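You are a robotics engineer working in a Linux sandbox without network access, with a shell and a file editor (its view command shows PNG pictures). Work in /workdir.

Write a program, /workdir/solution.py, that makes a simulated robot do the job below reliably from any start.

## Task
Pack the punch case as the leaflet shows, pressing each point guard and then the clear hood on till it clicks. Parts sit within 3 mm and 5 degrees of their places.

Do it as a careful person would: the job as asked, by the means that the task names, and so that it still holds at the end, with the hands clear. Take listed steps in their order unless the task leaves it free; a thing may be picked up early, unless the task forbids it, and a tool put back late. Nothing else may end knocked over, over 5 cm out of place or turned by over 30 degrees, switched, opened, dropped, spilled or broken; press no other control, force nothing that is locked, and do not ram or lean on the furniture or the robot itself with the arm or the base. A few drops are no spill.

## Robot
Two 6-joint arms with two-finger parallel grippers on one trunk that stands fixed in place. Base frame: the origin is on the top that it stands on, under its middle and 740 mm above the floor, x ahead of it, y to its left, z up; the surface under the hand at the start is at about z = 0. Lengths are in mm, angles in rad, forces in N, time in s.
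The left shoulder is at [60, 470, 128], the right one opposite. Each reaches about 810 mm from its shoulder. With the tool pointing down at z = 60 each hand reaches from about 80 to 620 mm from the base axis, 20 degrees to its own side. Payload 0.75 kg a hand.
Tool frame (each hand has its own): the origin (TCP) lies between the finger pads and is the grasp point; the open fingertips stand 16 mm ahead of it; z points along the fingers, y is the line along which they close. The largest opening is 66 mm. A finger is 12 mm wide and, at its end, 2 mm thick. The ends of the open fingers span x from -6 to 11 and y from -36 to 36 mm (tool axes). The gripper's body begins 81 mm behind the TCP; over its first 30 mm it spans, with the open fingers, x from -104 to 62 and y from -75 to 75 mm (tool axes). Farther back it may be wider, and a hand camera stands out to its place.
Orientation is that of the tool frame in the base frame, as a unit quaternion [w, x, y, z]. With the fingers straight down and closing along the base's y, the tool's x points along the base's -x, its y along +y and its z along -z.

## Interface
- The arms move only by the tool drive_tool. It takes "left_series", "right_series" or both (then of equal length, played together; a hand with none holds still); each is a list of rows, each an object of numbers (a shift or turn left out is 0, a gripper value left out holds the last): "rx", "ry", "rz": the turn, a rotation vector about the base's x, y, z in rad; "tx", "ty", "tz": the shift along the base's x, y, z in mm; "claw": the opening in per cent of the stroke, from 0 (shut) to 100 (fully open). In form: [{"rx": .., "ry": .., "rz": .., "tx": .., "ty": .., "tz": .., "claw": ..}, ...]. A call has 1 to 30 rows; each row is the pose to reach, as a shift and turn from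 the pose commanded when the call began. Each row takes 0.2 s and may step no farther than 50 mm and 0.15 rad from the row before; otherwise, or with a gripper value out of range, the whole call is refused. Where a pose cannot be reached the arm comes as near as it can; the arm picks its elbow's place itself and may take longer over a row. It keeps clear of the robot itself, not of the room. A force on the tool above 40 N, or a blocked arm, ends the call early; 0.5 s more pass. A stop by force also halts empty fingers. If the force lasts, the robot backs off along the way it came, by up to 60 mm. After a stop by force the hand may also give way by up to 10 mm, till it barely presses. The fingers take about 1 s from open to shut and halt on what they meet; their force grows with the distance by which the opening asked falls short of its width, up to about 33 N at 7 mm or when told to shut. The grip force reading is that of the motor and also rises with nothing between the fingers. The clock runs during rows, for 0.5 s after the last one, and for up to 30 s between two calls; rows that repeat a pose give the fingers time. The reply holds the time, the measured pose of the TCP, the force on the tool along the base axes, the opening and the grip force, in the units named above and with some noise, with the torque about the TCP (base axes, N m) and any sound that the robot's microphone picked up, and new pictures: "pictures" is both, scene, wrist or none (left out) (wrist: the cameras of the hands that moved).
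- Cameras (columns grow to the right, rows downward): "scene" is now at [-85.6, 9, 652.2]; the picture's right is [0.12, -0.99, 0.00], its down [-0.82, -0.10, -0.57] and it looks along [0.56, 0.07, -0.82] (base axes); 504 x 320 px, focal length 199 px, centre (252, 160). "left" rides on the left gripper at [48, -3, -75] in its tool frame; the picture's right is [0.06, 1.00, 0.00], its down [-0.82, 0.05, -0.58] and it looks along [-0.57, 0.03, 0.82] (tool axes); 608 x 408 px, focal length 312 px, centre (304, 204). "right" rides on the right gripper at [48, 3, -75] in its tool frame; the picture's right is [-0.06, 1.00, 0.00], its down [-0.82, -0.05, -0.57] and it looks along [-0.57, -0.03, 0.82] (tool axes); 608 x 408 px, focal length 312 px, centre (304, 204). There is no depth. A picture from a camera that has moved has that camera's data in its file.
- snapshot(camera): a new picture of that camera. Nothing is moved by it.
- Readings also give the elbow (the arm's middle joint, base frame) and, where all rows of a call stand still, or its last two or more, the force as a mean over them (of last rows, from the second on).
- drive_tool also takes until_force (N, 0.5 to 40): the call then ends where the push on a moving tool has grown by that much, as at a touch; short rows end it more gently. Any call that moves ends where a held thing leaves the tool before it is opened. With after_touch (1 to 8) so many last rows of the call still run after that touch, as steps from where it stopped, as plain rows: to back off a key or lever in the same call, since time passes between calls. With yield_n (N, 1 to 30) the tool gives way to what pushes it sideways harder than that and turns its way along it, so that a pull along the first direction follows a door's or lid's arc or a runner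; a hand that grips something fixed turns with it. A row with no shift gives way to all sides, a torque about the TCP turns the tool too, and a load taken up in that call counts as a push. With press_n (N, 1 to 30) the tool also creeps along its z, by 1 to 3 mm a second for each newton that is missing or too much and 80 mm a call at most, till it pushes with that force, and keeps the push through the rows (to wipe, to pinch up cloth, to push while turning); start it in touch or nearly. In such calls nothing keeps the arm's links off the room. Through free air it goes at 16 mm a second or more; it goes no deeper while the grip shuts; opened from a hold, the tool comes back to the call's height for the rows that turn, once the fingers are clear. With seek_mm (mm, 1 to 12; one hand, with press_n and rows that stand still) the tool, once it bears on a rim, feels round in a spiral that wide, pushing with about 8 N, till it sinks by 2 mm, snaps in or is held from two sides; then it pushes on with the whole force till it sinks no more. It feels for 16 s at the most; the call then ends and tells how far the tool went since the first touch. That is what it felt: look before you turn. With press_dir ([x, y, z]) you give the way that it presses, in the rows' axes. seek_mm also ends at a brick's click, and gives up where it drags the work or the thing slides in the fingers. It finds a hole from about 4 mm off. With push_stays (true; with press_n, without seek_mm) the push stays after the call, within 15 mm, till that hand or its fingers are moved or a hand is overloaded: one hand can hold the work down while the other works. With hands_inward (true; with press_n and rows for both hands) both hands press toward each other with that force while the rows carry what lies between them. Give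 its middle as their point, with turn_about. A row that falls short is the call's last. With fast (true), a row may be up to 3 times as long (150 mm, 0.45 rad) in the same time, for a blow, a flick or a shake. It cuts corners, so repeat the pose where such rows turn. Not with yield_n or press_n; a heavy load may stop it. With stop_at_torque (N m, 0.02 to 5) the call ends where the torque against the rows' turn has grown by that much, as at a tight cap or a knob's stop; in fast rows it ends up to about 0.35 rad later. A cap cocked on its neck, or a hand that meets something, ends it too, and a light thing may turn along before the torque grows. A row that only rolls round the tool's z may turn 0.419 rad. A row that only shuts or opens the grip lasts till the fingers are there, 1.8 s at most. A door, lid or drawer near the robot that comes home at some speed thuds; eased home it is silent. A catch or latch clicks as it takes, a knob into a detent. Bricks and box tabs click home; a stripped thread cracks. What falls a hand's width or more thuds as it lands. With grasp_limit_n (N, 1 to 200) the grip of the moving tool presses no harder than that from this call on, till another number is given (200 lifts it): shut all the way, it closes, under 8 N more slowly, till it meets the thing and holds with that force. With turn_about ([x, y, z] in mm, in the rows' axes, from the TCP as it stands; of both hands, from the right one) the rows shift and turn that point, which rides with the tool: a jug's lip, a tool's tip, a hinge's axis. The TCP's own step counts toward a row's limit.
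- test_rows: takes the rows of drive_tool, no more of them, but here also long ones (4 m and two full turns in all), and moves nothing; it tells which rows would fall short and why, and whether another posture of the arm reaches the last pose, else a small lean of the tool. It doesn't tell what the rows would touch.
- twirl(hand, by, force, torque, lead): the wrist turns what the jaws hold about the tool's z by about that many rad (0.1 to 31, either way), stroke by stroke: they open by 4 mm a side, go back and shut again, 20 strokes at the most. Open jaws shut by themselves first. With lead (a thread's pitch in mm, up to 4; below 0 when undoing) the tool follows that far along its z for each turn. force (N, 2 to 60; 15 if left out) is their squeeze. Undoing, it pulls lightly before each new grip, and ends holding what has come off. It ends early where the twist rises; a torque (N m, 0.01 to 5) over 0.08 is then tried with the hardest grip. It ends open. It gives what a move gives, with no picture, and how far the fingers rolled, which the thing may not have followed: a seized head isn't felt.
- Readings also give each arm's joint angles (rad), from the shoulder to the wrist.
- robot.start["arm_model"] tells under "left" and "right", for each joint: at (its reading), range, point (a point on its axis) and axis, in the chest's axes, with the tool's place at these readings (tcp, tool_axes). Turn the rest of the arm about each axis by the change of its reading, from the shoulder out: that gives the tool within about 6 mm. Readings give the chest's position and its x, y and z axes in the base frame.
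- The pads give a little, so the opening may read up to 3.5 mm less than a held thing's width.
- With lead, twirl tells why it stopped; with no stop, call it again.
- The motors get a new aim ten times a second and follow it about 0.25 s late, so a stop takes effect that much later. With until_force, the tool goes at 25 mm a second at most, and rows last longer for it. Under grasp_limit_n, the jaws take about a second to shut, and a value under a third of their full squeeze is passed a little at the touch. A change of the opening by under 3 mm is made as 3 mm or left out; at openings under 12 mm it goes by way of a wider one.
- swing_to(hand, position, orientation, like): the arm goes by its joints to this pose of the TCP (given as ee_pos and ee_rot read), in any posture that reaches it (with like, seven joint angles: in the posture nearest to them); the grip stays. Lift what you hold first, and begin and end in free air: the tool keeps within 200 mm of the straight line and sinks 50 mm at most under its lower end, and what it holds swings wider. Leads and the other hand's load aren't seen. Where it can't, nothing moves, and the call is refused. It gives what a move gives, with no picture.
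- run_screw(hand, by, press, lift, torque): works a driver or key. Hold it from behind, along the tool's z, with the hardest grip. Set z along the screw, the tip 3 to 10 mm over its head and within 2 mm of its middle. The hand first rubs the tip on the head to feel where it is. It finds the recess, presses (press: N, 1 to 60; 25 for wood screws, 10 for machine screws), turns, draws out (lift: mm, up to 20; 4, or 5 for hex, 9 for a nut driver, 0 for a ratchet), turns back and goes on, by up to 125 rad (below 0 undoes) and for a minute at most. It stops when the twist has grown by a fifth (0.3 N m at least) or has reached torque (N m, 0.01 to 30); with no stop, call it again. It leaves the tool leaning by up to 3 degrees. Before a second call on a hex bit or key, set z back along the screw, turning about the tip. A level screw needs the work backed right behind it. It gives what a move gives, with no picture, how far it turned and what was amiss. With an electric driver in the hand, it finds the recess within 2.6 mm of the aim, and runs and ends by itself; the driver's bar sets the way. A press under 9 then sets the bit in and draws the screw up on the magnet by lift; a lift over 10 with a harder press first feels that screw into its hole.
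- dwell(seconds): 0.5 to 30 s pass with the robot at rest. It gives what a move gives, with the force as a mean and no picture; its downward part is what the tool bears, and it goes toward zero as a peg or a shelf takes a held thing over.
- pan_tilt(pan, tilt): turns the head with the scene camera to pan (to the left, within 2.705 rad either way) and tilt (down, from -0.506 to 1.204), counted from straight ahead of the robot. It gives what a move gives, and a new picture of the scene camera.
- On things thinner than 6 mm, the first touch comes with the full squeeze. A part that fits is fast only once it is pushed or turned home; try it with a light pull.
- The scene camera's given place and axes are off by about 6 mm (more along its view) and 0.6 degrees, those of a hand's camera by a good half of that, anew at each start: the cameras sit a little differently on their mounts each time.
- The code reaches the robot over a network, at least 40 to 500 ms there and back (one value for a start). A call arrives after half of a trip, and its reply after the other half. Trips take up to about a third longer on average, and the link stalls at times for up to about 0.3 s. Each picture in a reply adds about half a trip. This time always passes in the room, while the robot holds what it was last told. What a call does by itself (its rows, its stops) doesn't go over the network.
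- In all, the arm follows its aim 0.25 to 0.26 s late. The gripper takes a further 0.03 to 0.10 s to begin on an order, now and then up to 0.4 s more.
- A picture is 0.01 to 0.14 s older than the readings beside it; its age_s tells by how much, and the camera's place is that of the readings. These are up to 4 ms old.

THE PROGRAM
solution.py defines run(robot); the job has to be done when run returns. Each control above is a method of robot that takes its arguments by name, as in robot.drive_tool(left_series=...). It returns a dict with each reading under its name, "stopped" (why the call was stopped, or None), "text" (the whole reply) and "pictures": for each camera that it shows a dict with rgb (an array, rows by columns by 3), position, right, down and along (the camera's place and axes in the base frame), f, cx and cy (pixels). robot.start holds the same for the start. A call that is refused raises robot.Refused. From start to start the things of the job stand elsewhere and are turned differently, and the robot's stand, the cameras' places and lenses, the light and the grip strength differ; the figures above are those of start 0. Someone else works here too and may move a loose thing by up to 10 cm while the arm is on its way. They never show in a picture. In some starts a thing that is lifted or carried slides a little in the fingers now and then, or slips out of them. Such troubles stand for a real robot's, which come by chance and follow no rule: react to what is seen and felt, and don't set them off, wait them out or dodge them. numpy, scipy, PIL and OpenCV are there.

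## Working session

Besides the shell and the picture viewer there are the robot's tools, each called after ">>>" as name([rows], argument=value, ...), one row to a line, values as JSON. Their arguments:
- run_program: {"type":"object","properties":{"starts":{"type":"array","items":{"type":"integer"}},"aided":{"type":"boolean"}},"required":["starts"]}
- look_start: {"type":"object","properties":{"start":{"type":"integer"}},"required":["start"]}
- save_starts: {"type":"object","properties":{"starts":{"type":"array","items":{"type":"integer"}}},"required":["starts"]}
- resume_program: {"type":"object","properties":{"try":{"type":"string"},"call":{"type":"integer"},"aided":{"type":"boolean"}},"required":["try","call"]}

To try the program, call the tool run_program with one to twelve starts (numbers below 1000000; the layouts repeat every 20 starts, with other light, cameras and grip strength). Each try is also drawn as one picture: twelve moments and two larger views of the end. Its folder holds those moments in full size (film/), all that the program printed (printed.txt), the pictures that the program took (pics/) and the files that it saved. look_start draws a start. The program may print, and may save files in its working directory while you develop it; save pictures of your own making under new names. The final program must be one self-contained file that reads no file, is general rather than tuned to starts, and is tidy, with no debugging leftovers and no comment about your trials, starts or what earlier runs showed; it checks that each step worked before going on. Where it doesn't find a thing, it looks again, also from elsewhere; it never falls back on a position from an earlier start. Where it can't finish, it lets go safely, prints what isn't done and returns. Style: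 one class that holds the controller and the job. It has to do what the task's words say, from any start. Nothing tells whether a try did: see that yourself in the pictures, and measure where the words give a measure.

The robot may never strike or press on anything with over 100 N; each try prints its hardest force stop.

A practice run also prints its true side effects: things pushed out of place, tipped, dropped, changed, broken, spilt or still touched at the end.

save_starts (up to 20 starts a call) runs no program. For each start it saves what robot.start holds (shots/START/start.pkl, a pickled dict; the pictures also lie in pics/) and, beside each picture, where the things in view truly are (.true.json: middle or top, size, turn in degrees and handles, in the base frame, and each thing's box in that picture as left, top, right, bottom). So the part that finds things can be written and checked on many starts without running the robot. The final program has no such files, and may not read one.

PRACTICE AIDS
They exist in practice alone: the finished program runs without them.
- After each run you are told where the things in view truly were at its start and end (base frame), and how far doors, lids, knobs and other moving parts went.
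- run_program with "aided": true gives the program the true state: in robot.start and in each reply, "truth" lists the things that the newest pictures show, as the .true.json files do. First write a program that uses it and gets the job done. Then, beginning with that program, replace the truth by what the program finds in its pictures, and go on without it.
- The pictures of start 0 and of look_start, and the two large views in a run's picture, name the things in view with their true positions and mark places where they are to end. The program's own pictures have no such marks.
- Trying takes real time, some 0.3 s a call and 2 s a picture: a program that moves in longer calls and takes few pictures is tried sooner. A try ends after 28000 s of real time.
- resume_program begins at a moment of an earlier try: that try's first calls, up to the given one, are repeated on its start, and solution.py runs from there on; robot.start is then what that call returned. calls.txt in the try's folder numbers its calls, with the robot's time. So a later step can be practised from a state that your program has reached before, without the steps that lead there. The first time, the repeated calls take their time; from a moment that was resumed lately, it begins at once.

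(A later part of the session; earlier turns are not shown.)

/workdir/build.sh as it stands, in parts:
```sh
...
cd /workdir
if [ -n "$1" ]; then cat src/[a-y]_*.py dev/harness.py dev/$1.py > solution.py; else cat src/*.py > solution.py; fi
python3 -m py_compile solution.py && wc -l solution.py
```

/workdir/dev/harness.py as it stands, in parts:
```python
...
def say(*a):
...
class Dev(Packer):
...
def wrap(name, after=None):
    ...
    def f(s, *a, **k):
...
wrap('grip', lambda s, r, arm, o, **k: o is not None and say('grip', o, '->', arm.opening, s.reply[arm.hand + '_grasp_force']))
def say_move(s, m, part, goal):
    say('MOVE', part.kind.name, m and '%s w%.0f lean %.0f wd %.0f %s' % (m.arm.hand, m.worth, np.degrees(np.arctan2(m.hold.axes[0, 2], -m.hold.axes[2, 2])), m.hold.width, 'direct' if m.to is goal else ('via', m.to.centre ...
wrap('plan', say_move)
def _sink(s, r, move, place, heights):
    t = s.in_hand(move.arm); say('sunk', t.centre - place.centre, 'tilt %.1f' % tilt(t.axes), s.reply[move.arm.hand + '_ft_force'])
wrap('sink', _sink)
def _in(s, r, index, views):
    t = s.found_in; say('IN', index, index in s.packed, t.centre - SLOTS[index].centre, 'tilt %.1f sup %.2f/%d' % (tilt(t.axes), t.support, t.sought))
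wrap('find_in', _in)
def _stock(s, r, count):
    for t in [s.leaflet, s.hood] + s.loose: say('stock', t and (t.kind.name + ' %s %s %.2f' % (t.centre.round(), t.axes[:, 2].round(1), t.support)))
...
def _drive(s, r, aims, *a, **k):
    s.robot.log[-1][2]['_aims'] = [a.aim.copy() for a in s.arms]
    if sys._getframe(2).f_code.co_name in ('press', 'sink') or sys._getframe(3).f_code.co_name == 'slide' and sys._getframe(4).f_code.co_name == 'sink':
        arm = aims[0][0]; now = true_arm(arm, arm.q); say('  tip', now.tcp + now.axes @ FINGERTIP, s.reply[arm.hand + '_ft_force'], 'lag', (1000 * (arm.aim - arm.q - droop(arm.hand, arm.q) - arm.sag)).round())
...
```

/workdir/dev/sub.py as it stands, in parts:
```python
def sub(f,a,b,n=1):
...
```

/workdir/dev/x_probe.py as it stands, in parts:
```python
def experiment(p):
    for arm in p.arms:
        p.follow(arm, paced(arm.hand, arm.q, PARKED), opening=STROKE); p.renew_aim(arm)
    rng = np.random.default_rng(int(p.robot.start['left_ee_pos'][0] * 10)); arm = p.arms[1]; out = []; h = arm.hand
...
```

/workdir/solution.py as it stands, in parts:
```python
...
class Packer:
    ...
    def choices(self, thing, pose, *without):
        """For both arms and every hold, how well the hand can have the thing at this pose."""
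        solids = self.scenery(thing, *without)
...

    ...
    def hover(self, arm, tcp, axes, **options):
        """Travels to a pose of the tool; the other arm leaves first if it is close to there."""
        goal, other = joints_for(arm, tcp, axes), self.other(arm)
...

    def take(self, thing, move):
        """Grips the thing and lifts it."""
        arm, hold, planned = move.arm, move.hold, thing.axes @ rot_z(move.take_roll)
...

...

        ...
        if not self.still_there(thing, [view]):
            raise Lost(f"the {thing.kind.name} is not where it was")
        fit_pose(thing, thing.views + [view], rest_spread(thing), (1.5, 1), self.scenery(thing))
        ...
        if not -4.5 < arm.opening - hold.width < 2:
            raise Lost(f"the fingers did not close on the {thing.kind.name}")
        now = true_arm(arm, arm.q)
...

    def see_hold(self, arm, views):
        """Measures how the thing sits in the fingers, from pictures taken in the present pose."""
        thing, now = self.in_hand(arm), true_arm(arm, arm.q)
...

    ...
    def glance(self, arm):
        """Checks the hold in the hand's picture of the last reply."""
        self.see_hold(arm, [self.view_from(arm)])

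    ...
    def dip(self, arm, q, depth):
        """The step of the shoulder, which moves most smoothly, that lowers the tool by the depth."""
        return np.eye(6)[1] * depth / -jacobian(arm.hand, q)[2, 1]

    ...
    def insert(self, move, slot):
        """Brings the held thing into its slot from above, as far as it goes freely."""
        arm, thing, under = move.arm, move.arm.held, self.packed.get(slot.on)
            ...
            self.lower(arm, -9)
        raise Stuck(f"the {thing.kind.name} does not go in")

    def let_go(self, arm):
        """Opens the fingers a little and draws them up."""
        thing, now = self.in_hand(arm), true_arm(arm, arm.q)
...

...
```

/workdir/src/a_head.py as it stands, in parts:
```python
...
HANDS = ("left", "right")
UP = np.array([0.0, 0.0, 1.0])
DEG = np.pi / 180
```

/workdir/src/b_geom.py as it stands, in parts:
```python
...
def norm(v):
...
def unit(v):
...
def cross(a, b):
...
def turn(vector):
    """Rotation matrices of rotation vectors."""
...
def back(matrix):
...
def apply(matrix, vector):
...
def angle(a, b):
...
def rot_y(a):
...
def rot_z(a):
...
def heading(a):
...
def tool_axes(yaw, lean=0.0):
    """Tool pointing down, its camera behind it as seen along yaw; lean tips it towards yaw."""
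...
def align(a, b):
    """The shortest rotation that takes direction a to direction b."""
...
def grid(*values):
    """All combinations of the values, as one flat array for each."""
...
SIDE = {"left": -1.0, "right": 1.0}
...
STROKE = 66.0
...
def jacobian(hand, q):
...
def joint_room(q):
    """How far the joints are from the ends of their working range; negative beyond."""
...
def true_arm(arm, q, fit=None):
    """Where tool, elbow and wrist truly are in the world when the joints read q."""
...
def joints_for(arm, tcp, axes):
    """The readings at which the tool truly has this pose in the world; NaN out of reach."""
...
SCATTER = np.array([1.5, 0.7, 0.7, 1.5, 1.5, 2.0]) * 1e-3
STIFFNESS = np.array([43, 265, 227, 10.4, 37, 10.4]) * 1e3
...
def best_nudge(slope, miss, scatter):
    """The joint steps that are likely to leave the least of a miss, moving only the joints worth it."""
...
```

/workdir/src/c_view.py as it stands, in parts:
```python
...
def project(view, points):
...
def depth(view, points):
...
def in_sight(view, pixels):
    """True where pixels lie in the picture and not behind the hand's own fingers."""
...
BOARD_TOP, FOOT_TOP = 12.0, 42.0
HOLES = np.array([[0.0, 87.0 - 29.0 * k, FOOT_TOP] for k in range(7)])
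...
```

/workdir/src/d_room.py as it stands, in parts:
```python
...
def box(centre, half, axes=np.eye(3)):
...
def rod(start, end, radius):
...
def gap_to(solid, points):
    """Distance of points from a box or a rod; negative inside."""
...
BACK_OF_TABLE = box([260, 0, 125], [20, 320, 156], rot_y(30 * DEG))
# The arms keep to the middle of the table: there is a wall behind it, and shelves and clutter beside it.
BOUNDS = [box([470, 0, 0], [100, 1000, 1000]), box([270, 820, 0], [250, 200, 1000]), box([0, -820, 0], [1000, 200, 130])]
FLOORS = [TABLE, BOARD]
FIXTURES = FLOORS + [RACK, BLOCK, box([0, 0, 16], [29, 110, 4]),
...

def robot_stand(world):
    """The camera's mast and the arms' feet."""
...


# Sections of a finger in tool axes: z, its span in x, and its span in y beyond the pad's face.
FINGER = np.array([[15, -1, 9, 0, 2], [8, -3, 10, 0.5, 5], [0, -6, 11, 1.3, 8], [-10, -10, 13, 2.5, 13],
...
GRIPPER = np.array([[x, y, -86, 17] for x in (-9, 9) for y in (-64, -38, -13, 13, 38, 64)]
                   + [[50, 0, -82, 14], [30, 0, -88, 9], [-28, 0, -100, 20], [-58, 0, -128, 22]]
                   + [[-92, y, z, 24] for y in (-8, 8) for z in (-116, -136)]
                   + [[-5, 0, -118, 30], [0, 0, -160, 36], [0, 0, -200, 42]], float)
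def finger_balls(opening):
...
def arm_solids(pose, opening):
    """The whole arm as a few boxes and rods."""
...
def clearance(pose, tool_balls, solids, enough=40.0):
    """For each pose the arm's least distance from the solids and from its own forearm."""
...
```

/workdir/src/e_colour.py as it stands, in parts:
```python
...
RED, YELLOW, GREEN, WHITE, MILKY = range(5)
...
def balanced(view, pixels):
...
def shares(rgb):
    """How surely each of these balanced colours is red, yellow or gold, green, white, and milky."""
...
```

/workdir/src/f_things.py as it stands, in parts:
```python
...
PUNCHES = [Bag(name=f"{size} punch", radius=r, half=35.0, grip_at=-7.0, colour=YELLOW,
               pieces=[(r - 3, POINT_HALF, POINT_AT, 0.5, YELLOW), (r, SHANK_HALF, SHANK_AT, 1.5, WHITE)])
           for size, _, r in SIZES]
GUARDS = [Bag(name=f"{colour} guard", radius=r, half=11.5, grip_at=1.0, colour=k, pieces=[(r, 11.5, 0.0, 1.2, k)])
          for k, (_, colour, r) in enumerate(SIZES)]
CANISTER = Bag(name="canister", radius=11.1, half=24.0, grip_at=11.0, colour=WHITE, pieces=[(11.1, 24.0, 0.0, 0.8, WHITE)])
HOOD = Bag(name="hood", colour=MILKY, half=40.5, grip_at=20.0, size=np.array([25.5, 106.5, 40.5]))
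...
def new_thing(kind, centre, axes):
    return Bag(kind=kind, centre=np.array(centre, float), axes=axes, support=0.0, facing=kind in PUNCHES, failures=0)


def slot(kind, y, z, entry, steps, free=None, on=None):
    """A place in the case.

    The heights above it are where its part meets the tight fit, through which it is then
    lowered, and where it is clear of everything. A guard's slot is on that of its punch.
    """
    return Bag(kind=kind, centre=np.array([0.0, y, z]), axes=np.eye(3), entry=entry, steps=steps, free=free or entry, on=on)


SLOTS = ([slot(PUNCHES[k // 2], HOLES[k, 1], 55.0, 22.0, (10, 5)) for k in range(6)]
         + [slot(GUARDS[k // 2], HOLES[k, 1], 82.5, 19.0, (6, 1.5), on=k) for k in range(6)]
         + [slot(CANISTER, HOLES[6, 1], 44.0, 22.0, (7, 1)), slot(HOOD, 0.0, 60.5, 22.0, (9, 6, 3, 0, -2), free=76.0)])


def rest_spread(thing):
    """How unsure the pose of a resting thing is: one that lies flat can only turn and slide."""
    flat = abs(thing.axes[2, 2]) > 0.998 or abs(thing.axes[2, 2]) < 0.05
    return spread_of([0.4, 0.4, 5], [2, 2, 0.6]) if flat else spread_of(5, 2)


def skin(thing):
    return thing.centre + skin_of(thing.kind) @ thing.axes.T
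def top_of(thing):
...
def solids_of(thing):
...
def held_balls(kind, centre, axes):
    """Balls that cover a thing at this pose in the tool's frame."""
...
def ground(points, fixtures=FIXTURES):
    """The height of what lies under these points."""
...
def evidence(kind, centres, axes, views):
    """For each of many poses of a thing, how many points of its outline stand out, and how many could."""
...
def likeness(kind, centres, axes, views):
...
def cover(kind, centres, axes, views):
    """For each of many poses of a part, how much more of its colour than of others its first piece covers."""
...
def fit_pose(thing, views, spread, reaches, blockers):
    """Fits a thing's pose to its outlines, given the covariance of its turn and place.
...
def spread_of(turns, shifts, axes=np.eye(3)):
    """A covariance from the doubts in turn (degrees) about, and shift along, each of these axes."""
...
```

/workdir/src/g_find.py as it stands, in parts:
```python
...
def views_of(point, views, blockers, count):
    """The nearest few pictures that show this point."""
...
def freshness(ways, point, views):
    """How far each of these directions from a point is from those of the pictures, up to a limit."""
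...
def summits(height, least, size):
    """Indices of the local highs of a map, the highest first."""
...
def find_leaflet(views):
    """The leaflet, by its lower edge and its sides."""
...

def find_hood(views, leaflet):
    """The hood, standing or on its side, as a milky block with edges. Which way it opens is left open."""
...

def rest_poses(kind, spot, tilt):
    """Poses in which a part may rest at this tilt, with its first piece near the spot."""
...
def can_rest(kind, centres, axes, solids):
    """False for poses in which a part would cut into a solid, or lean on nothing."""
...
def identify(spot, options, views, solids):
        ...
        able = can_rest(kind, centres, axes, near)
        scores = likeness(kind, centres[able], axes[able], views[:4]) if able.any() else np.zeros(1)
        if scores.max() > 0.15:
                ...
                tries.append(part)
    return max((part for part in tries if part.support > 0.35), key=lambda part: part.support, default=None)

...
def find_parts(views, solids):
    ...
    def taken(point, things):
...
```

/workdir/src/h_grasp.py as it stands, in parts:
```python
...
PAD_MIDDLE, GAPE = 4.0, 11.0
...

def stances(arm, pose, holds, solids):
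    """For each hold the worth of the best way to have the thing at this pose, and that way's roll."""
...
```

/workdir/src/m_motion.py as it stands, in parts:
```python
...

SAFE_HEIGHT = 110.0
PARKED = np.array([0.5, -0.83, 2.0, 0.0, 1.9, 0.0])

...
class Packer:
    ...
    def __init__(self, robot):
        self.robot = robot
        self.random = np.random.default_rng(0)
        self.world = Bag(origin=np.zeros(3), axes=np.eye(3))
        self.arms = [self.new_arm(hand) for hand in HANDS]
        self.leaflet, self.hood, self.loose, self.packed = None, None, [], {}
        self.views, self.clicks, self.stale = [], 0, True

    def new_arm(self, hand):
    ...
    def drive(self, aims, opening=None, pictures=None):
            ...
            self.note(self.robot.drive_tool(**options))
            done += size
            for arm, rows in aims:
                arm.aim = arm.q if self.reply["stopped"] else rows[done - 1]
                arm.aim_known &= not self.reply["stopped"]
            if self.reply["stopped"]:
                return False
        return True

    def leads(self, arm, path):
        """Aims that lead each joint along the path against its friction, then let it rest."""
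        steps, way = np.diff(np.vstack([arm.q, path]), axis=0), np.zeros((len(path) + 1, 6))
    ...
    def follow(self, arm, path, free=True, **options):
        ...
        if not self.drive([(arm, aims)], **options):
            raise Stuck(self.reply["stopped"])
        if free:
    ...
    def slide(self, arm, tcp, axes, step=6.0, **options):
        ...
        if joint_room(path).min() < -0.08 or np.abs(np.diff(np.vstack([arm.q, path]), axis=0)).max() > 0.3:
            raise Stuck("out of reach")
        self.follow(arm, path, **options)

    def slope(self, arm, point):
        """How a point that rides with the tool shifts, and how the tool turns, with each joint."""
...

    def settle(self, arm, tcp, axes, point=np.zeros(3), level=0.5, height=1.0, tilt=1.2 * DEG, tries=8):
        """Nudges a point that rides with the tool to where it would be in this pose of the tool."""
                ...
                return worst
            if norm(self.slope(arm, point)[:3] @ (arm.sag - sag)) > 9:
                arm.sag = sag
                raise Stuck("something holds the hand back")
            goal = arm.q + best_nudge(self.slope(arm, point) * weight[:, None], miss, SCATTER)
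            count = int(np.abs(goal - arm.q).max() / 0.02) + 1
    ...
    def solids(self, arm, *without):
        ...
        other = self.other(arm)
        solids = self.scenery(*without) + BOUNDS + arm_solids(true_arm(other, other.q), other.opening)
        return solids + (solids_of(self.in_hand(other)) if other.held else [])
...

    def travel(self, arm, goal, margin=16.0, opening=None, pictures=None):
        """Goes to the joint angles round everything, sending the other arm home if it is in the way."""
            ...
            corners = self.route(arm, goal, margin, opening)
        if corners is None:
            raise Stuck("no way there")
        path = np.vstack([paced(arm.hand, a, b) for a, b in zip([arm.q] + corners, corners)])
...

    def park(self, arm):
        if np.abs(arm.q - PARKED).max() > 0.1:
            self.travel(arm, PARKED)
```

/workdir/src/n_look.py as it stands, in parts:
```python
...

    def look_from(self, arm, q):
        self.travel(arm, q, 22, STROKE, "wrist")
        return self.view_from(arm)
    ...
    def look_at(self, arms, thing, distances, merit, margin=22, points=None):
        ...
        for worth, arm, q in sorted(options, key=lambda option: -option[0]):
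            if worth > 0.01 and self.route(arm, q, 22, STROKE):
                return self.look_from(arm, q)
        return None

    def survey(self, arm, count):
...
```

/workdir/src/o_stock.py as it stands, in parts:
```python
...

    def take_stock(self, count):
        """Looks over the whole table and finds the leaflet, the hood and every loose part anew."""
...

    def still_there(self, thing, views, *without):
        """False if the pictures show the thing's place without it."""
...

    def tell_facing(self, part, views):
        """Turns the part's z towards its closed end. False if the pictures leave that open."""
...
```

```bash
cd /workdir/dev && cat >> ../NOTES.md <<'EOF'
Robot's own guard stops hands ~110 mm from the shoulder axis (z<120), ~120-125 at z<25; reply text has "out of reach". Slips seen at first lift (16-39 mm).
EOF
python3 - <<'EOF'
from sub import *
# ---- room
between('src/d_room.py','def robot_stand(world):','# Sections of a finger','''def standing_on_base(world, rods):
    return [rod((a - world.origin) @ world.axes, (b - world.origin) @ world.axes, r) for a, b, r in rods]


def pedestals(*tiers):
    return [([x, y, 0], [x, y, height], radius) for x, y, _ in map(shoulder, HANDS) for height, radius in tiers]


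def robot_stand(world):
    """The camera's mast and the arms' feet."""
    return standing_on_base(world, [([0, 0, 0], [0, 0, 110], 50), ([0, 0, 110], [-85, 0, 650], 36),
                                    *pedestals((22, 105), (170, 66))])


def out_of_bounds(world):
    """Where no hand goes: round the arms' feet, and towards the wall and the table's ends."""
    return standing_on_base(world, pedestals((22, 120), (120, 112))) + [
        box([470, 0, 0], [100, 1000, 1000]), box([270, 820, 0], [250, 200, 1000]), box([0, -820, 0], [1000, 200, 130])]


''')
between('src/d_room.py','# The arms keep to the middle','FLOORS = ','')
sub('src/d_room.py','''def robot_stand(''','''def robot_stand(''')
sub('src/d_room.py','''def standing_on_base(''','''def off_floor(solids):
    return [solid for solid in solids if not any(solid is floor for floor in FLOORS)]


def standing_on_base(''')
# ---- things
sub('src/f_things.py','''support=0.0, facing=kind in PUNCHES, failures=0)''','''support=0.0, facing=kind in PUNCHES, views=[])''')
between('src/f_things.py','def slot(kind','def rest_spread','''def slot(kind, y, z, entry, steps, free=None, on=None):
    """A place in the case.

    The heights above it are where its part meets the tight fit, through which it is then
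    lowered, and where it is clear of everything. A guard's slot is on that of its punch.
    """
    return Bag(kind=kind, centre=np.array([0.0, y, z]), axes=np.eye(3), entry=entry, steps=steps,
               free=free or entry, on=on, snaps=kind is HOOD or on is not None)


SLOTS = ([slot(PUNCHES[k // 2], HOLES[k, 1], 55.0, 22.0, (10, 5)) for k in range(6)]
         + [slot(GUARDS[k // 2], HOLES[k, 1], 82.5, 19.0, (6, 1.5), on=k) for k in range(6)]
         + [slot(CANISTER, HOLES[6, 1], 44.0, 22.0, (7, 1)), slot(HOOD, 0.0, 60.5, 22.0, (10, 6, 3, 1), free=76.0)])
LAST = len(SLOTS) - 1


def lies(thing):
    return abs(thing.axes[2, 2]) < 0.5


''')
# ---- finding
between('src/g_find.py','def find_hood(','def rest_poses','''def hood_near(centre, yaw, lying, views, blockers):
    """The hood, standing or on its side, near this pose; or None. Which way it opens is left open."""
    near, half = views_of(centre + 12 * UP, views, blockers, 8), HOOD.size[0 if lying else 2]
    if not near:
        return None
    for way, reach in ((0, 30), (1, 30), (0, 6), (1, 6)):
        shift, turned, floor = grid(np.arange(-reach, reach + 0.1, 2), np.arange(-6, 6.1, 1) * DEG * (1 - way), (0, BOARD_TOP))
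        centres = centre * [1, 1, 0] + shift[:, None] * rot_z(yaw)[:, way] + (floor + half)[:, None] * UP
        axes = rot_z(yaw + turned) @ rot_y(lying * np.pi / 2)
        corners = centres[:, None] + HOOD.edges[0, ::6] @ back(axes)
        free = np.min([gap_to(solid, corners).min(-1) for solid in off_floor(blockers)], 0) > -4
        scores = likeness(HOOD, centres, axes, near) * free
        centre, yaw = centres[scores.argmax()], yaw + turned[scores.argmax()]
    hood = new_thing(HOOD, centre, axes[scores.argmax()])
    fit_pose(hood, views, spread_of([0.3, 0.3, 2], [3, 3, 0.5]), (3, 2, 1.5), blockers)
    return hood if scores.max() > 0.12 and hood.support > 0.38 else None


def find_hood(views, leaflet, blockers):
    """The hood, as a milky block with edges; or None."""
    step = 3.0
    x, y = np.arange(-360, 330, step), np.arange(-500, 501, step)
    around = np.stack(grid(*[np.arange(-42, 43) * step] * 2), -1).reshape(85, 85, 2)
    yaws, found = np.arange(-90, 90, 2) * DEG, []
    for lying in (False, True):
        half = HOOD.size[::-1] if lying else HOOD.size
        points = np.stack(grid(x, y, [2 * half[2] + 6]), -1).reshape(len(x), len(y), 3)
        votes = np.array([shares(balanced(view, project(view, points)))[..., MILKY] for view in views])
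        seen = np.array([in_sight(view, project(view, points)) for view in views])
        milky = (((votes * seen).sum(0) / (seen.sum(0) + 0.7)) ** 2).astype(np.float32)
        milky[(points - leaflet.centre) @ leaflet.axes[:, 0] > -25] = 0.3
        matches = []
        for yaw in yaws:
            beyond = (np.abs(around @ rot_z(yaw)[:2, :2]) - half[:2]).max(-1)
            inside, border = beyond < 0, (beyond > 3) & (beyond < 18)
            pattern = inside / inside.sum() - 0.7 * border / border.sum()
            matches.append(cv2.matchTemplate(milky, pattern.astype(np.float32), cv2.TM_CCORR))
        for i, j in summits(np.max(matches, 0), 0.1, 11)[:2]:
            centre, yaw = np.array([x[i + 42], y[j + 42], half[2]]), yaws[np.array(matches)[:, i, j].argmax()]
            found.append(hood_near(centre, yaw, lying, views, blockers))
    return max(filter(None, found), key=lambda hood: hood.support, default=None)


''')
between('src/g_find.py','''        scores = likeness(kind, centres[able]''','''    return max((part for part in tries''','''        if not able.any():
            continue
        centres, axes, flat = centres[able], axes[able], tilt in (0, 90)
        scores = likeness(kind, centres, axes, views[:4])
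        other_way = scores * (axes[:, :, 2] @ axes[scores.argmax(), :, 2] < 0.5)
        for some in (scores, other_way):
            if some.max() > max(0.15, 0.7 * scores.max()):
                part = new_thing(kind, centres[some.argmax()], axes[some.argmax()])
                fit_pose(part, views, spread_of([0.4, 0.4, 10], [4, 4, 0.7]) if flat else spread_of(12, 4), (4, 2.5, 1.5, 1), solids)
                if can_rest(kind, part.centre[None], part.axes[None], near)[0]:
                    part.support -= 0.06 * (not flat)
                    tries.append(part)
''')
# ---- grasps
between('src/h_grasp.py','def stances(',None,'''def stances(arm, pose, holds, solids, slack=0.0, chance=lambda shape: 0.0):
    """For each hold the worth of the best way to have the thing at this pose, and its axes in that way."""
    rolled = pose.axes @ rot_z(holds.rolls)
    tcp, axes = tool_for(pose.centre, rolled, holds.centre[:, None], holds.axes[:, None])
    q, balls = joints_for(arm, tcp, axes), np.vstack([finger_balls(holds.width + GAPE), GRIPPER])
    balls[:, 3] += np.maximum(-balls[:, 2], 0) / 35 - slack
    joints = joint_room(q) + 0.03 * slack
    able = (joints > 0) & (np.abs(axes[..., 2, 1]) < 0.55 + 0.03 * slack)
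    able[able] = clearance(true_arm(arm, q[able]), balls, FLOORS, 1.0) > 0.7
    room = np.full(able.shape, 10.0)
    for rise in (0, 22, 50):
        higher = joints_for(arm, tcp + rise * way_out(axes), axes)
        joints = np.minimum(joints, joint_room(higher) + 0.03 * slack)
        able &= joints > 0
        room[able] = np.minimum(room[able], clearance(true_arm(arm, higher[able]), balls, off_floor(solids), 10.0))
        able &= room > 1
    tilt = angle(axes[..., 2], -UP) / (45 * DEG)
    worth = 6 * np.log(np.maximum(room, 1)) + 12 * np.minimum(joints, 0.35) - 3 * tilt ** 2 - 8 * np.abs(axes[..., 2, 1])
    worth = np.where(able, worth - 0.3 * np.abs(q[..., 5]) + chance(able.shape), -np.inf)
    return Bag(arm=arm, holds=holds, worth=worth.max(1), axes=rolled[worth.argmax(1)])


def best_move(here, there):
    """The best way to take a thing, given the stances where it is and where it is to go; or None."""
    moves = []
    for a, b in zip(here, there):
        worth = a.worth + b.worth + a.holds.worth
        k = worth.argmax()
        if worth[k] > -np.inf:
            moves.append(Bag(worth=worth[k], arm=a.arm, axes=a.axes[k],
                             hold=Bag(centre=a.holds.centre[k], axes=a.holds.axes[k], width=a.holds.width)))
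    return max(moves, key=lambda move: move.worth, default=None)


def lowest_pose(place):
    """The pose at which a thing is let go at a place."""
    return Bag(centre=place.centre + getattr(place, "steps", [0])[-1] * UP, axes=place.axes)


# The hood on its side is too wide for one hand. Both press their open fingertips on its ends and roll it.
SPREAD, SQUEEZE = 32.0, 14.0
LEADING_TIP = np.array([-1.0, 0.0, 15.5])


def lengthwise(hood):
    """The yaw of a level frame whose y runs along the hood, to the left."""
    along = hood.axes[:, 1] * np.sign(hood.axes[1, 1])
    return np.arctan2(-along[0], along[1])


def hood_way(hood, spot, roll):
    """Rows of place, yaw and roll that lift the hood, take it square over a spot, roll it and set it down."""
    turned = hood.axes @ rot_y(roll)
    half = np.abs(turned[2]) @ HOOD.size
    high, yaw = max(spot[2], BOARD_TOP) + 68, lengthwise(hood)
    corners = np.array([[*hood.centre, yaw, 0], [*hood.centre[:2], high, yaw, 0], [*spot[:2], high, 0, 0],
                        [*spot[:2], high, 0, roll], [*(spot + (half + 7) * UP), 0, roll], [*(spot + half * UP), 0, roll]])
    return [np.linspace(a, b, int(norm((b - a) / [6, 6, 5, 0.04, 0.055])) + 3) for a, b in zip(corners, corners[1:])]


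def end_hold(hand, rows, lean, tip_over, out=0.0):
    """Poses of a tool whose fingertips are on, or so far off, the hood's end along these rows."""
    level = rot_z(rows[:, 3])
    axes = level @ rot_y(rows[:, 4] + tip_over) @ tool_axes(SIDE[hand] * np.pi / 2, lean)
    return rows[:, :3] - SIDE[hand] * (HOOD.size[1] + out) * level[..., 1] - axes @ LEADING_TIP, axes
''')
# ---- motion
sub('src/m_motion.py','''        self.views, self.clicks, self.stale = [], 0, True
''','''        self.views, self.clicks, self.done, self.setbacks = [], 0, set(), 0
''')
between('src/m_motion.py','''            done += size
''','''    def leads(''','''            done += size
            self.trouble = self.reply["stopped"] or ("out of reach" in self.reply["text"] and "the arm falls short")
            for arm, rows in aims:
                arm.aim = arm.q if self.trouble else rows[done - 1]
                arm.aim_known &= not self.trouble
            if self.trouble:
                return False
        return True

''')
sub('src/m_motion.py','raise Stuck(self.reply["stopped"])','raise Stuck(self.trouble)',0)
sub('src/m_motion.py','''        self.world = Bag(origin=np.zeros(3), axes=np.eye(3))
''','''        self.reply, self.trouble = robot.start, None
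        self.world = Bag(origin=np.zeros(3), axes=np.eye(3))
''')
between('src/m_motion.py','    def slope(self','    def settle(','''    def slope(self, arm, q, point):
        """How a point that rides with the tool shifts, and how the tool turns, with each joint."""
        shift, twist = np.split(jacobian(arm.hand, q + arm.fit[:6]).T, 2, axis=1)
        shift, twist = shift @ self.world.axes, twist @ self.world.axes
        return np.c_[shift + cross(twist, true_arm(arm, q).axes @ point), twist].T

    def push(self, arm, q, point, force):
        """How far the aims must lead the joints for a point on the tool to push with this force."""
        return force @ self.slope(arm, q, point)[:3] / STIFFNESS

''')
sub('src/m_motion.py','''            if norm(self.slope(arm, point)[:3] @ (arm.sag - sag)) > 9:
                arm.sag = sag
                raise Stuck("something holds the hand back")
            goal = arm.q + best_nudge(self.slope(arm, point) * weight[:, None], miss, SCATTER)''','''            slope = self.slope(arm, arm.q, point)
            if norm(slope[:3] @ (arm.sag - sag)) > 9 or norm(miss / weight * [1, 1, 1, 80, 80, 80]) > 30:
                arm.sag = sag
                raise Stuck("the hand is held off its place")
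            goal = arm.q + best_nudge(slope * weight[:, None], miss, SCATTER)''')
sub('src/m_motion.py','self.scenery(*without) + BOUNDS + arm_solids(','self.scenery(*without) + out_of_bounds(self.world) + arm_solids(')
between('src/m_motion.py','    def travel(','        if corners is None:\n            raise','''    def travel(self, arm, goal, margin=16.0, opening=None, pictures=None, corners=None):
        """Goes to the joint angles round everything, sending an idle other arm home if it is in the way."""
        corners = corners or self.route(arm, goal, margin, opening)
        if corners is None and goal is not PARKED and self.park(self.other(arm)):
            corners = self.route(arm, goal, margin, opening)
''')
between('src/m_motion.py','    def park(',None,'''    def park(self, arm):
        """Sends the arm home unless it holds something. True if it moved."""
        moves = not arm.held and np.abs(arm.q - PARKED).max() > 0.1
        if moves:
            self.travel(arm, PARKED)
        return moves
''')
sub('src/n_look.py','''    def look_from(self, arm, q):
        self.travel(arm, q, 22, STROKE, "wrist")''','''    def look_from(self, arm, q, corners=None):
        self.travel(arm, q, 22, STROKE, "wrist", corners)''')
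sub('src/n_look.py','''            if worth > 0.01 and self.route(arm, q, 22, STROKE):
                return self.look_from(arm, q)
        return None
''','''            corners = worth > 0.01 and self.route(arm, q, 22, STROKE)
            if corners:
                return self.look_from(arm, q, corners)
        return None

    def look_round(self, thing, views):
        """Adds a picture of the thing from a new side."""
        views += filter(None, [self.look_at(self.arms, thing, (230, 340) if thing.kind is HOOD else (160, 260),
                                            lambda ways: norm(ways[:, :2]) * (0.1 + freshness(ways, thing.centre, views)))])
''')
# ---- stock
between('src/o_stock.py','    def take_stock(','    def still_there(','''    def take_stock(self):
        """Looks over the whole table and finds the leaflet, the hood and every part anew."""
        self.views = []
        for arm in self.arms:
            self.park(self.other(arm))
            self.survey(arm, 8)
        self.park(self.arms[1])
        self.leaflet = find_leaflet(self.views)
        if len(self.done) >= LAST and self.find_in(LAST, self.views):
            self.hood = None
            return
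        self.hood, self.loose = None, []
        for index, slot in enumerate(SLOTS[:LAST]):
            views = views_of(slot.centre + (slot.kind in PUNCHES) * 12 * UP, self.views, self.scenery(), 6)
            if index not in self.packed or not self.still_there(self.packed[index], views, *self.packed.values()):
                if slot.on is None or slot.on in self.packed:
                    self.find_in(index, views)
                if index not in self.packed:
                    self.done.discard(index)
        self.hood = find_hood(self.views, self.leaflet, self.scenery())
        self.loose = find_parts(self.views, self.scenery())

    def find_in(self, index, views):
        """Books the slot's thing as packed, be it not yet pressed home, if the pictures show it there."""
        slot = SLOTS[index]
        self.packed.pop(index, None)
        blockers = self.scenery(*self.packed.values(), self.hood) if index == LAST else self.scenery()
        found = [fit_pose(new_thing(slot.kind, slot.centre + height * UP, slot.axes), views,
                          spread_of(1.5, [1, 1, 3]), (3, 2, 1.5, 1), blockers) for height in (0, 4, 8)]
        thing = max(found, key=lambda thing: thing.support)
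        self.found_in = thing
        if thing.support > 0.4 and norm((thing.centre - slot.centre)[:2]) < 3 and angle(thing.axes[:, 2], UP) < 5 * DEG:
            self.packed[index] = thing
        return index in self.packed

''')
sub('src/o_stock.py','''    def tell_facing(''','''    def inspect_hood(self):
        """Looks at the loose hood from three sides."""
        hood, views = self.hood, []
        if not hood:
            raise Lost("the hood is not to be seen")
        for _ in range(3):
            self.look_round(hood, views)
        seen = hood_near(hood.centre, lengthwise(hood), lies(hood), views, self.scenery(hood))
        if not seen:
            raise Lost("the hood is not where it was")
        hood.centre, hood.support, hood.views = seen.centre, seen.support, views
        hood.axes = seen.axes @ rot_y(np.pi * (seen.axes[:, 2] @ hood.axes[:, 2] < 0))
        return hood

    def tell_facing(''')
EOF
cat > ../src/p_hands.py <<'EOF'

    # ------------------------------------------------------------ planning moves

    def chance(self, shape):
        """After setbacks choices are partly left to chance, so that another way gets tried."""
        return self.random.normal(0, min(self.setbacks, 3), shape)

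    def choices(self, thing, pose, *without):
        """For both arms and every hold, how well the hand can have the thing at this pose."""
        solids = self.scenery(thing, *without) + out_of_bounds(self.world)
        return [stances(arm, pose, holds, solids, 0, self.chance) for arm in self.arms for holds in holds_of(thing.kind)]

    def free_spots(self, thing, count, along=np.zeros(3)):
        """Level places on the board or the table with much room for the thing, which reaches so far along."""
        reach = (HOOD.size[0] if thing.kind is HOOD else thing.kind.half) + 14
        spots = np.stack(grid(np.arange(-210, 121, 10.0), np.arange(-350, 351, 10.0), [0.0]), -1)
        line = np.linspace(-1, 1, 7 if along.any() else 1)[:, None] * along
        heights = ground(spots[:, None] + (line[:, None] + reach * heading(np.arange(8) * np.pi / 4)).reshape(-1, 3))
        spots[:, 2] = heights.max(1)
        room = np.min([gap_to(solid, spots[:, None] + line + height * UP).min(1) for height in (8, 70)
                       for solid in off_floor(self.scenery(thing)) + out_of_bounds(self.world)], 0)
        worth = np.minimum(room, reach + 55) - 0.04 * norm(spots[:, :2]) + 0.5 * spots[:, 2]
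        able, chosen = (np.ptp(heights, axis=1) == 0) & (room > reach + 8), []
        while able.any() and len(chosen) < count:
            chosen.append(spots[able][worth[able].argmax()])
            able &= norm(spots - chosen[-1]) > 110
        return chosen

    def resting_places(self, thing):
        """Free places where the thing may be stood or laid down."""
        kind, turns = thing.kind, rot_z(np.arange(8) * np.pi / 4)
        if kind is HOOD:
            return [Bag(centre=spot + kind.half * UP, axes=axes) for axes in turns[:4]
                    for spot in self.free_spots(thing, 3, 85 * axes[:, 1])]
        ways = [(np.eye(3), kind.half)] + [(axes @ rot_y(np.pi / 2), kind.radius) for axes in turns]
        return [Bag(centre=spot + height * UP, axes=axes) for spot in self.free_spots(thing, 5) for axes, height in ways]

    def plan(self, thing, slot, *without):
        """The next move for a thing: to its slot, or else to a place from which it is better taken."""
        here, there = self.choices(thing, thing, *without), self.choices(thing, lowest_pose(slot), *without)
        best = best_move(here, there)
        if best:
            best.to = slot
        if (best and best.worth > 14) or max(some.worth.max() for some in here) == -np.inf:
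            return best
        for place in self.resting_places(thing):
            between = self.choices(thing, place, *without)
            first, second = best_move(here, between), best_move(between, there)
            if first:
                both = (first.worth, second.worth if second else -60)
                first.to, first.worth = place, 0.7 * min(both) + 0.3 * max(both) - 12 + 4 * place.axes[2, 2]
                best = first if not best or first.worth > best.worth else best
        return best

    def target(self, arm, places):
        """The best pose at one of these places for the thing as it now sits in the fingers; or None."""
        holds = Bag(centre=arm.hold.centre[None], axes=arm.hold.axes[None], width=arm.hold.width,
                    rolls=holds_of(arm.held.kind)[0].rolls)
        solids = self.scenery() + out_of_bounds(self.world)
        ways = [(stances(arm, lowest_pose(place), holds, solids, 2, self.chance), place) for place in places]
        ways = [(way.worth[0] - 0.01 * norm(place.centre - arm.held.centre), way, place) for way, place in ways]
        worth, way, place = max(ways, key=lambda row: row[0], default=(-np.inf, None, None))
        return Bag(centre=place.centre.copy(), axes=way.axes[0]) if worth > -np.inf else None

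    # ------------------------------------------------------------ taking and putting

    def hover(self, arm, tcp, axes, **options):
        """Travels to a pose of the tool; the other arm leaves first if it is close to there."""
        goal, other = joints_for(arm, tcp, axes), self.other(arm)
        if joint_room(goal) < -0.08:
            raise Stuck("out of reach")
        if self.room(arm, goal, solids=arm_solids(true_arm(other, other.q), STROKE))[0] < 35:
            self.park(other)
        self.travel(arm, goal, **options)

    def take(self, thing, move):
        """Grips the thing and lifts it."""
        arm, hold, roll = move.arm, move.hold, thing.axes.T @ move.axes
        pads = hold.centre + thing.kind.grip_at * hold.axes[:, 2]
        tcp, axes = tool_for(thing.centre, thing.axes @ roll, hold.centre, hold.axes)
        rise = max(top_of(thing) + 26 - tcp[2], 28)
        self.hover(arm, tcp + rise * way_out(axes), axes, opening=hold.width + 24, pictures="wrist")
        view = self.view_from(arm)
        if not self.still_there(thing, [view]):
            raise Lost(f"the {thing.kind.name} is not where it was")
        fit_pose(thing, thing.views + [view], rest_spread(thing), (1.5, 1), self.scenery(thing))
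        tcp, axes = tool_for(thing.centre, thing.axes @ roll, hold.centre, hold.axes)
        self.slide(arm, tcp + 0.7 * rise * way_out(axes), axes, opening=hold.width + GAPE + 4 * (thing.kind is HOOD))
        self.settle(arm, tcp + 0.7 * rise * way_out(axes), axes, pads, 1.5, 3, 2 * DEG)
        self.slide(arm, tcp + 3 * way_out(axes), axes)
        self.settle(arm, tcp, axes, pads, 0.8, 0.7, 1.2 * DEG if thing.kind is HOOD else 2 * DEG)
        self.grip(arm, 0)
        self.grip(arm, 0)
        if not -3.6 < arm.opening - hold.width < 1:
            raise Lost(f"the fingers did not close on the {thing.kind.name}")
        now, was = true_arm(arm, arm.q), thing.centre
        squared = np.array([0, 1, 0] if abs(hold.axes[1, 2]) > 0.5 else [1, 0, 1])
        arm.held, arm.hold = thing, Bag(centre=(was - now.tcp) @ now.axes * [1, 0, 1], width=hold.width,
                                        axes=align(hold.axes[:, 2], thing.axes[:, 2] @ now.axes * squared) @ hold.axes)
        self.slide(arm, now.tcp + 40 * UP, now.axes, pictures="wrist")
        self.glance(arm)
        risen = (self.in_hand(arm).centre - was)[2]
        if risen < 6:
            self.let_go(arm)
            raise Lost(f"the {thing.kind.name} slid through the fingers")
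        if risen < 30:
            self.slide(arm, now.tcp + (78 - risen) * UP, now.axes)

    def see_hold(self, arm, views):
        """Measures how the thing sits in the fingers, from pictures taken in the present pose."""
        thing, now = self.in_hand(arm), true_arm(arm, arm.q)
        kind, pivot = thing.kind, now.tcp + now.axes @ [PAD_MIDDLE, 0, 10]
        if arm.opening < 3:
            raise Lost(f"the {kind.name} has slipped out")
        open_views = [Bag(**{**vars(view), "clear": arm.lens.clear}) if view.arm is arm and kind is not HOOD else view
                      for view in views]

        def score(centres, axes):
            edges = evidence(kind, centres, axes, open_views)[0]
            return edges / 100 if kind is HOOD else edges / 32 + cover(kind, centres, axes, open_views)

        def fitted(centre, axes, slack):
            spread = spread_of([0.7, 2 * slack, 0.7], [0.7 * slack, 0.5, 0.7 * slack], now.axes)
            return fit_pose(Bag(**{**vars(thing), "centre": centre, "axes": axes}), views, spread,
                            (3, 2, 1.5, 1)[slack == 1:], self.scenery(thing, *self.packed.values() if kind is HOOD else ()))

        swings = np.arange(-40, 41, 5) * (0.4 if kind is HOOD else 1) * DEG
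        aside, down, swing = grid(np.arange(-14, 14.1, 2), np.arange(-10, min(kind.half + 6, 41), 2), swings)
        level = unit(cross(now.axes[:, 1], UP))
        shifts = aside[:, None] * level + down[:, None] * cross(now.axes[:, 1], level)
        swings = turn(swing[:, None] * now.axes[:, 1])
        centres = pivot + apply(swings, thing.centre - pivot + shifts)
        k = (score(centres, swings @ thing.axes) - 0.004 * norm(shifts) - 0.1 * np.abs(swing)).argmax()
        poses = [fitted(thing.centre, thing.axes, 1), fitted(thing.centre, thing.axes, 3),
                 fitted(centres[k], swings[k] @ thing.axes, 3)]
        scores = score(np.array([pose.centre for pose in poses]), np.array([pose.axes for pose in poses]))
        scores += np.array([pose.support * pose.sought for pose in poses]) / (poses[0].sought + 20)
        scores -= np.array([0, 0.2, 0.35]) / len(views) ** 1.5
        best = poses[scores.argmax()]
        self.seen_hold = (poses, scores, thing.centre.copy(), thing.axes.copy())
        if len(views) > 1 or best is not poses[0]:
            arm.hold.centre, arm.hold.axes = (best.centre - now.tcp) @ now.axes, now.axes.T @ best.axes

    def glance(self, arm):
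        """Checks the hold in the hand's picture of the last reply."""
        self.see_hold(arm, [self.view_from(arm)])

    def watch(self, arm):
        """Measures the hold in pictures from its own hand and, from across the fingers, from the other."""
        thing, across = self.in_hand(arm), true_arm(arm, arm.q).axes[:, 1]
        points = skin(thing)
        points = np.repeat(points, np.where(points[:, 2] < thing.centre[2] - 2, 4, 1), 0)
        side = self.look_at([self.other(arm)], thing, (230, 340) if thing.kind is HOOD else (150, 300),
                            lambda ways: 0.05 + (ways @ across) ** 2, 26, points)
        views = [self.picture(arm)] + ([side] if side else [])
        self.see_hold(arm, views)
        return views

    def dip(self, arm, q, depth):
        """The step of the shoulder, which moves most smoothly, that lowers the tool by the depth."""
        return np.eye(6)[1] * depth / -jacobian(arm.hand, q)[2, 1]

    def lower(self, arm, depth):
        self.follow(arm, np.linspace(arm.q, arm.q + self.dip(arm, arm.q, depth), int(abs(depth) / 2.5) + 2)[1:], free=False)

    def over(self, arm, target, height):
        """The tool's pose that holds the thing at this height over its target."""
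        return tool_for(target.centre + height * UP, target.axes, arm.hold.centre, arm.hold.axes)

    def height(self, arm, target):
        return self.in_hand(arm).centre[2] - target.centre[2]

    def sink(self, arm, target, heights):
        """Lowers the held thing through these heights over its target, till something bears it."""
        for height in heights:
            self.slide(arm, *self.over(arm, target, height), step=3, free=False)
            if self.height(arm, target) > height + 2.5:
                break

    def set_down(self, arm, place=None):
        """Puts the held thing down on this level place, or on another if that suits the hold no longer."""
        target = (place and self.target(arm, [place])) or self.target(arm, self.resting_places(arm.held))
        if not target:
            raise Stuck(f"no place to put the {arm.held.kind.name} down")
        self.hover(arm, *self.over(arm, target, 35))
        self.watch(arm)
        self.slide(arm, *self.over(arm, target, 8))
        self.settle(arm, *self.over(arm, target, 5), arm.hold.centre, 2, 1, (0.7 if arm.held.kind is HOOD else 1.2) * DEG)
        self.lower(arm, self.height(arm, target) + 1.5)
        self.let_go(arm)

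    def insert(self, arm, slot):
        """Brings the held thing into its slot from above, as far as it goes freely."""
        thing, under, target = arm.held, self.packed.get(slot.on), self.target(arm, [slot])
        if not target:
            raise Stuck(f"the {thing.kind.name} sits badly in the fingers")
        self.hover(arm, *self.over(arm, target, slot.free + 32), pictures="wrist")
        self.glance(arm)
        if slot.free > slot.entry:
            self.watch(arm)
            self.slide(arm, *self.over(arm, target, slot.free + 14))
            self.settle(arm, *self.over(arm, target, slot.free + 12), arm.hold.centre, 1.2, 3, 0.7 * DEG)
        for aside in (0, 0, 1.4, -1.4, 2.6, -2.6):
            self.slide(arm, *self.over(arm, target, slot.entry + 7))
            views = self.watch(arm)
            if under:
                fit_pose(under, views, spread_of([1, 1, 1], [0.7, 0.7, 0.3]), (2, 1.5, 1), self.scenery(under))
            middle = under.centre + under.kind.half * under.axes[:, 2] if under else slot.centre
            target.centre[:2] = (middle + aside * cross(true_arm(arm, arm.q).axes[:, 1], UP))[:2]
            q = joints_for(arm, *self.over(arm, target, slot.entry))
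            above = true_arm(arm, q - self.dip(arm, q, 3))
            foot = arm.hold.centre - thing.kind.half * arm.hold.axes[:, 2]
            self.settle(arm, above.tcp, above.axes, foot, 0.35, 1.2, 0.35 * DEG if thing.kind is HOOD else 1 * DEG)
            self.lower(arm, self.height(arm, target) - slot.entry + 8)
            if self.height(arm, target) < slot.entry - 4:
                self.sink(arm, target, slot.steps)
                return self.let_go(arm)
            self.lower(arm, -9)
        raise Stuck(f"the {thing.kind.name} does not go in")

    def let_go(self, arm):
        """Opens the fingers a little and draws them up."""
        thing, now = self.in_hand(arm), true_arm(arm, arm.q)
        self.follow(arm, arm.q, free=False)
        self.grip(arm, arm.hold.width + GAPE)
        arm.held = None
        self.slide(arm, now.tcp + max(top_of(thing) + 30 - now.tcp[2], 30) * way_out(now.axes), now.axes)

    def touch(self, point, depth):
        """Lowers shut fingertips onto a point and aims them this far below it. Returns the arm."""
        arm = min(self.arms, key=lambda arm: norm(true_arm(arm, arm.q).shoulder - point))
        away = point - true_arm(arm, arm.q).shoulder
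        for lean in np.arange(0, 25, 4) * DEG:
            axes = tool_axes(np.arctan2(away[1], away[0]), lean)
            tcp = point - axes @ FINGERTIP
            if joints_for(arm, tcp, axes)[2] > 1.15:
                break
        self.hover(arm, tcp + 28 * UP, axes, opening=2)
        self.slide(arm, tcp + 7 * UP, axes)
        self.settle(arm, tcp + 5 * UP, axes, FINGERTIP, 0.8, 1.5, 2 * DEG)
        self.lower(arm, self.fingertip(arm)[2] - point[2] + depth)
        return arm

    def fingertip(self, arm, point=FINGERTIP):
        now = true_arm(arm, arm.q)
        return now.tcp + now.axes @ point

    def rise(self, arm, height):
        now = true_arm(arm, arm.q)
        self.slide(arm, now.tcp + height * way_out(now.axes), now.axes)

    def press(self, thing, most):
        """Presses on a thing's top, harder and harder, till it clicks or the force is this much."""
        arm, clicks = self.touch(thing.centre + thing.kind.half * thing.axes[:, 2], 1), self.clicks
        touching, give = arm.aim, self.push(arm, arm.q, FINGERTIP, -UP)
        for force in range(6, most + 1, 5):
            aim = touching + force * give
            going = self.drive([(arm, np.vstack([np.linspace(arm.aim, aim, 5)[1:], [aim] * 3]))])
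            if self.clicks > clicks or not going:
                break
        self.drive([(arm, np.linspace(arm.aim, touching - self.dip(arm, arm.q, 3), 7)[1:])])
        self.rise(arm, 35)
EOF
cat > ../src/r_hood.py <<'EOF'

    # ------------------------------------------------------------ standing the hood up

    def upright_hood(self):
        """Finds the hood, and rolls it over till it stands on its open side."""
        for _ in range(7):
            hood = self.inspect_hood()
            if not hood.facing:
                hood.axes = hood.axes @ rot_y(0 if self.closed_on_top(hood) else np.pi)
                hood.facing = True
            if hood.axes[2, 2] > 0.9:
                return hood
            self.roll_hood(hood)
        raise Stuck("the hood cannot be stood up")

    def closed_on_top(self, hood):
        """Whether the hood's z points to its closed side: felt if it stands, else judged by eye."""
        if lies(hood):
            return self.judge_side(hood)
        top = hood.centre + HOOD.half * UP
        arm = self.touch(top, 8)
        closed = self.fingertip(arm)[2] > top[2] - 4
        self.rise(arm, 40)
        return closed == (hood.axes[2, 2] > 0)

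    def judge_side(self, hood):
        return True

    def rate_roll(self, hood, legs, lean, tip_over):
        """How much room both arms have on the hood's way, the last leg left out, and as they come and go."""
        rows, ends = np.vstack(legs)[::3], np.array([legs[0][0], legs[-1][-1]])
        solids, least = self.scenery(hood) + out_of_bounds(self.world), np.inf
        for arm in self.arms:
            q = np.vstack([joints_for(arm, *end_hold(arm.hand, some, lean, tip_over, out))
                           for some, out in ((rows, 0), (ends, 0), (ends, 18), (ends + [0, 0, 55, 0, 0], 18))])
            least = min(least, 120 * joint_room(q).min())
            if least > 0:
                least = min(least, self.room(arm, q, self.balls(arm, SPREAD), solids).min())
        return least

    def plan_roll(self, hood):
        """The best way to roll the hood a quarter turn towards upright, or else to carry it where that can be done."""
        level, others = rot_z(lengthwise(hood)), off_floor(self.scenery(hood))
        rolls = [-np.sign(hood.axes[:, 2] @ level[:, 0]) * np.pi / 2] if lies(hood) else [np.pi / 2, -np.pi / 2]
        balls, plans = held_balls(HOOD, np.zeros(3), level.T @ hood.axes), []
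        for roll in rolls + [0.0]:
            for x, y in zip(*grid((85.0, 100.0), (0.0, -30.0, 30.0))):
                legs = hood_way(hood, np.array([x, y, BOARD_TOP]), roll)
                rows = np.vstack(legs[2:])[::3]
                middles = rows[:, None, :3] + balls[:, :3] @ back(rot_z(rows[:, 3]) @ rot_y(rows[:, 4]))
                room = min((gap_to(solid, middles) - balls[:, 3]).min() for solid in others)
                for lean, middle in zip(*grid(np.array([35, 45, 55]) * DEG, np.arange(-30, 31, 15) * DEG)):
                    least = min(room, self.rate_roll(hood, legs, lean, middle - roll / 2))
                    worth = min(least, 16) - 12 * (roll == 0) - 0.02 * abs(y) - 3 * abs(middle) - 6 * abs(lean - 45 * DEG)
                    if least > 3:
                        plans.append(Bag(worth=worth + self.chance(()), spot=np.array([x, y, BOARD_TOP]), roll=roll,
                                         lean=lean, tip_over=middle - roll / 2))
        if not plans:
            raise Stuck("no room to take the hood by its ends")
        return max(plans, key=lambda plan: plan.worth)

    def both(self, plan, rows, out, forces):
        """Takes both hands along rows of the hood's way, squeezing with these forces."""
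        aims, forces = [], np.interp(np.arange(len(rows) + 4), [0, len(rows)], forces)
        for arm in self.arms:
            path = joints_for(arm, *end_hold(arm.hand, rows, plan.lean, plan.tip_over, out))
            inward = SIDE[arm.hand] * rot_z(rows[:, 3])[..., 1]
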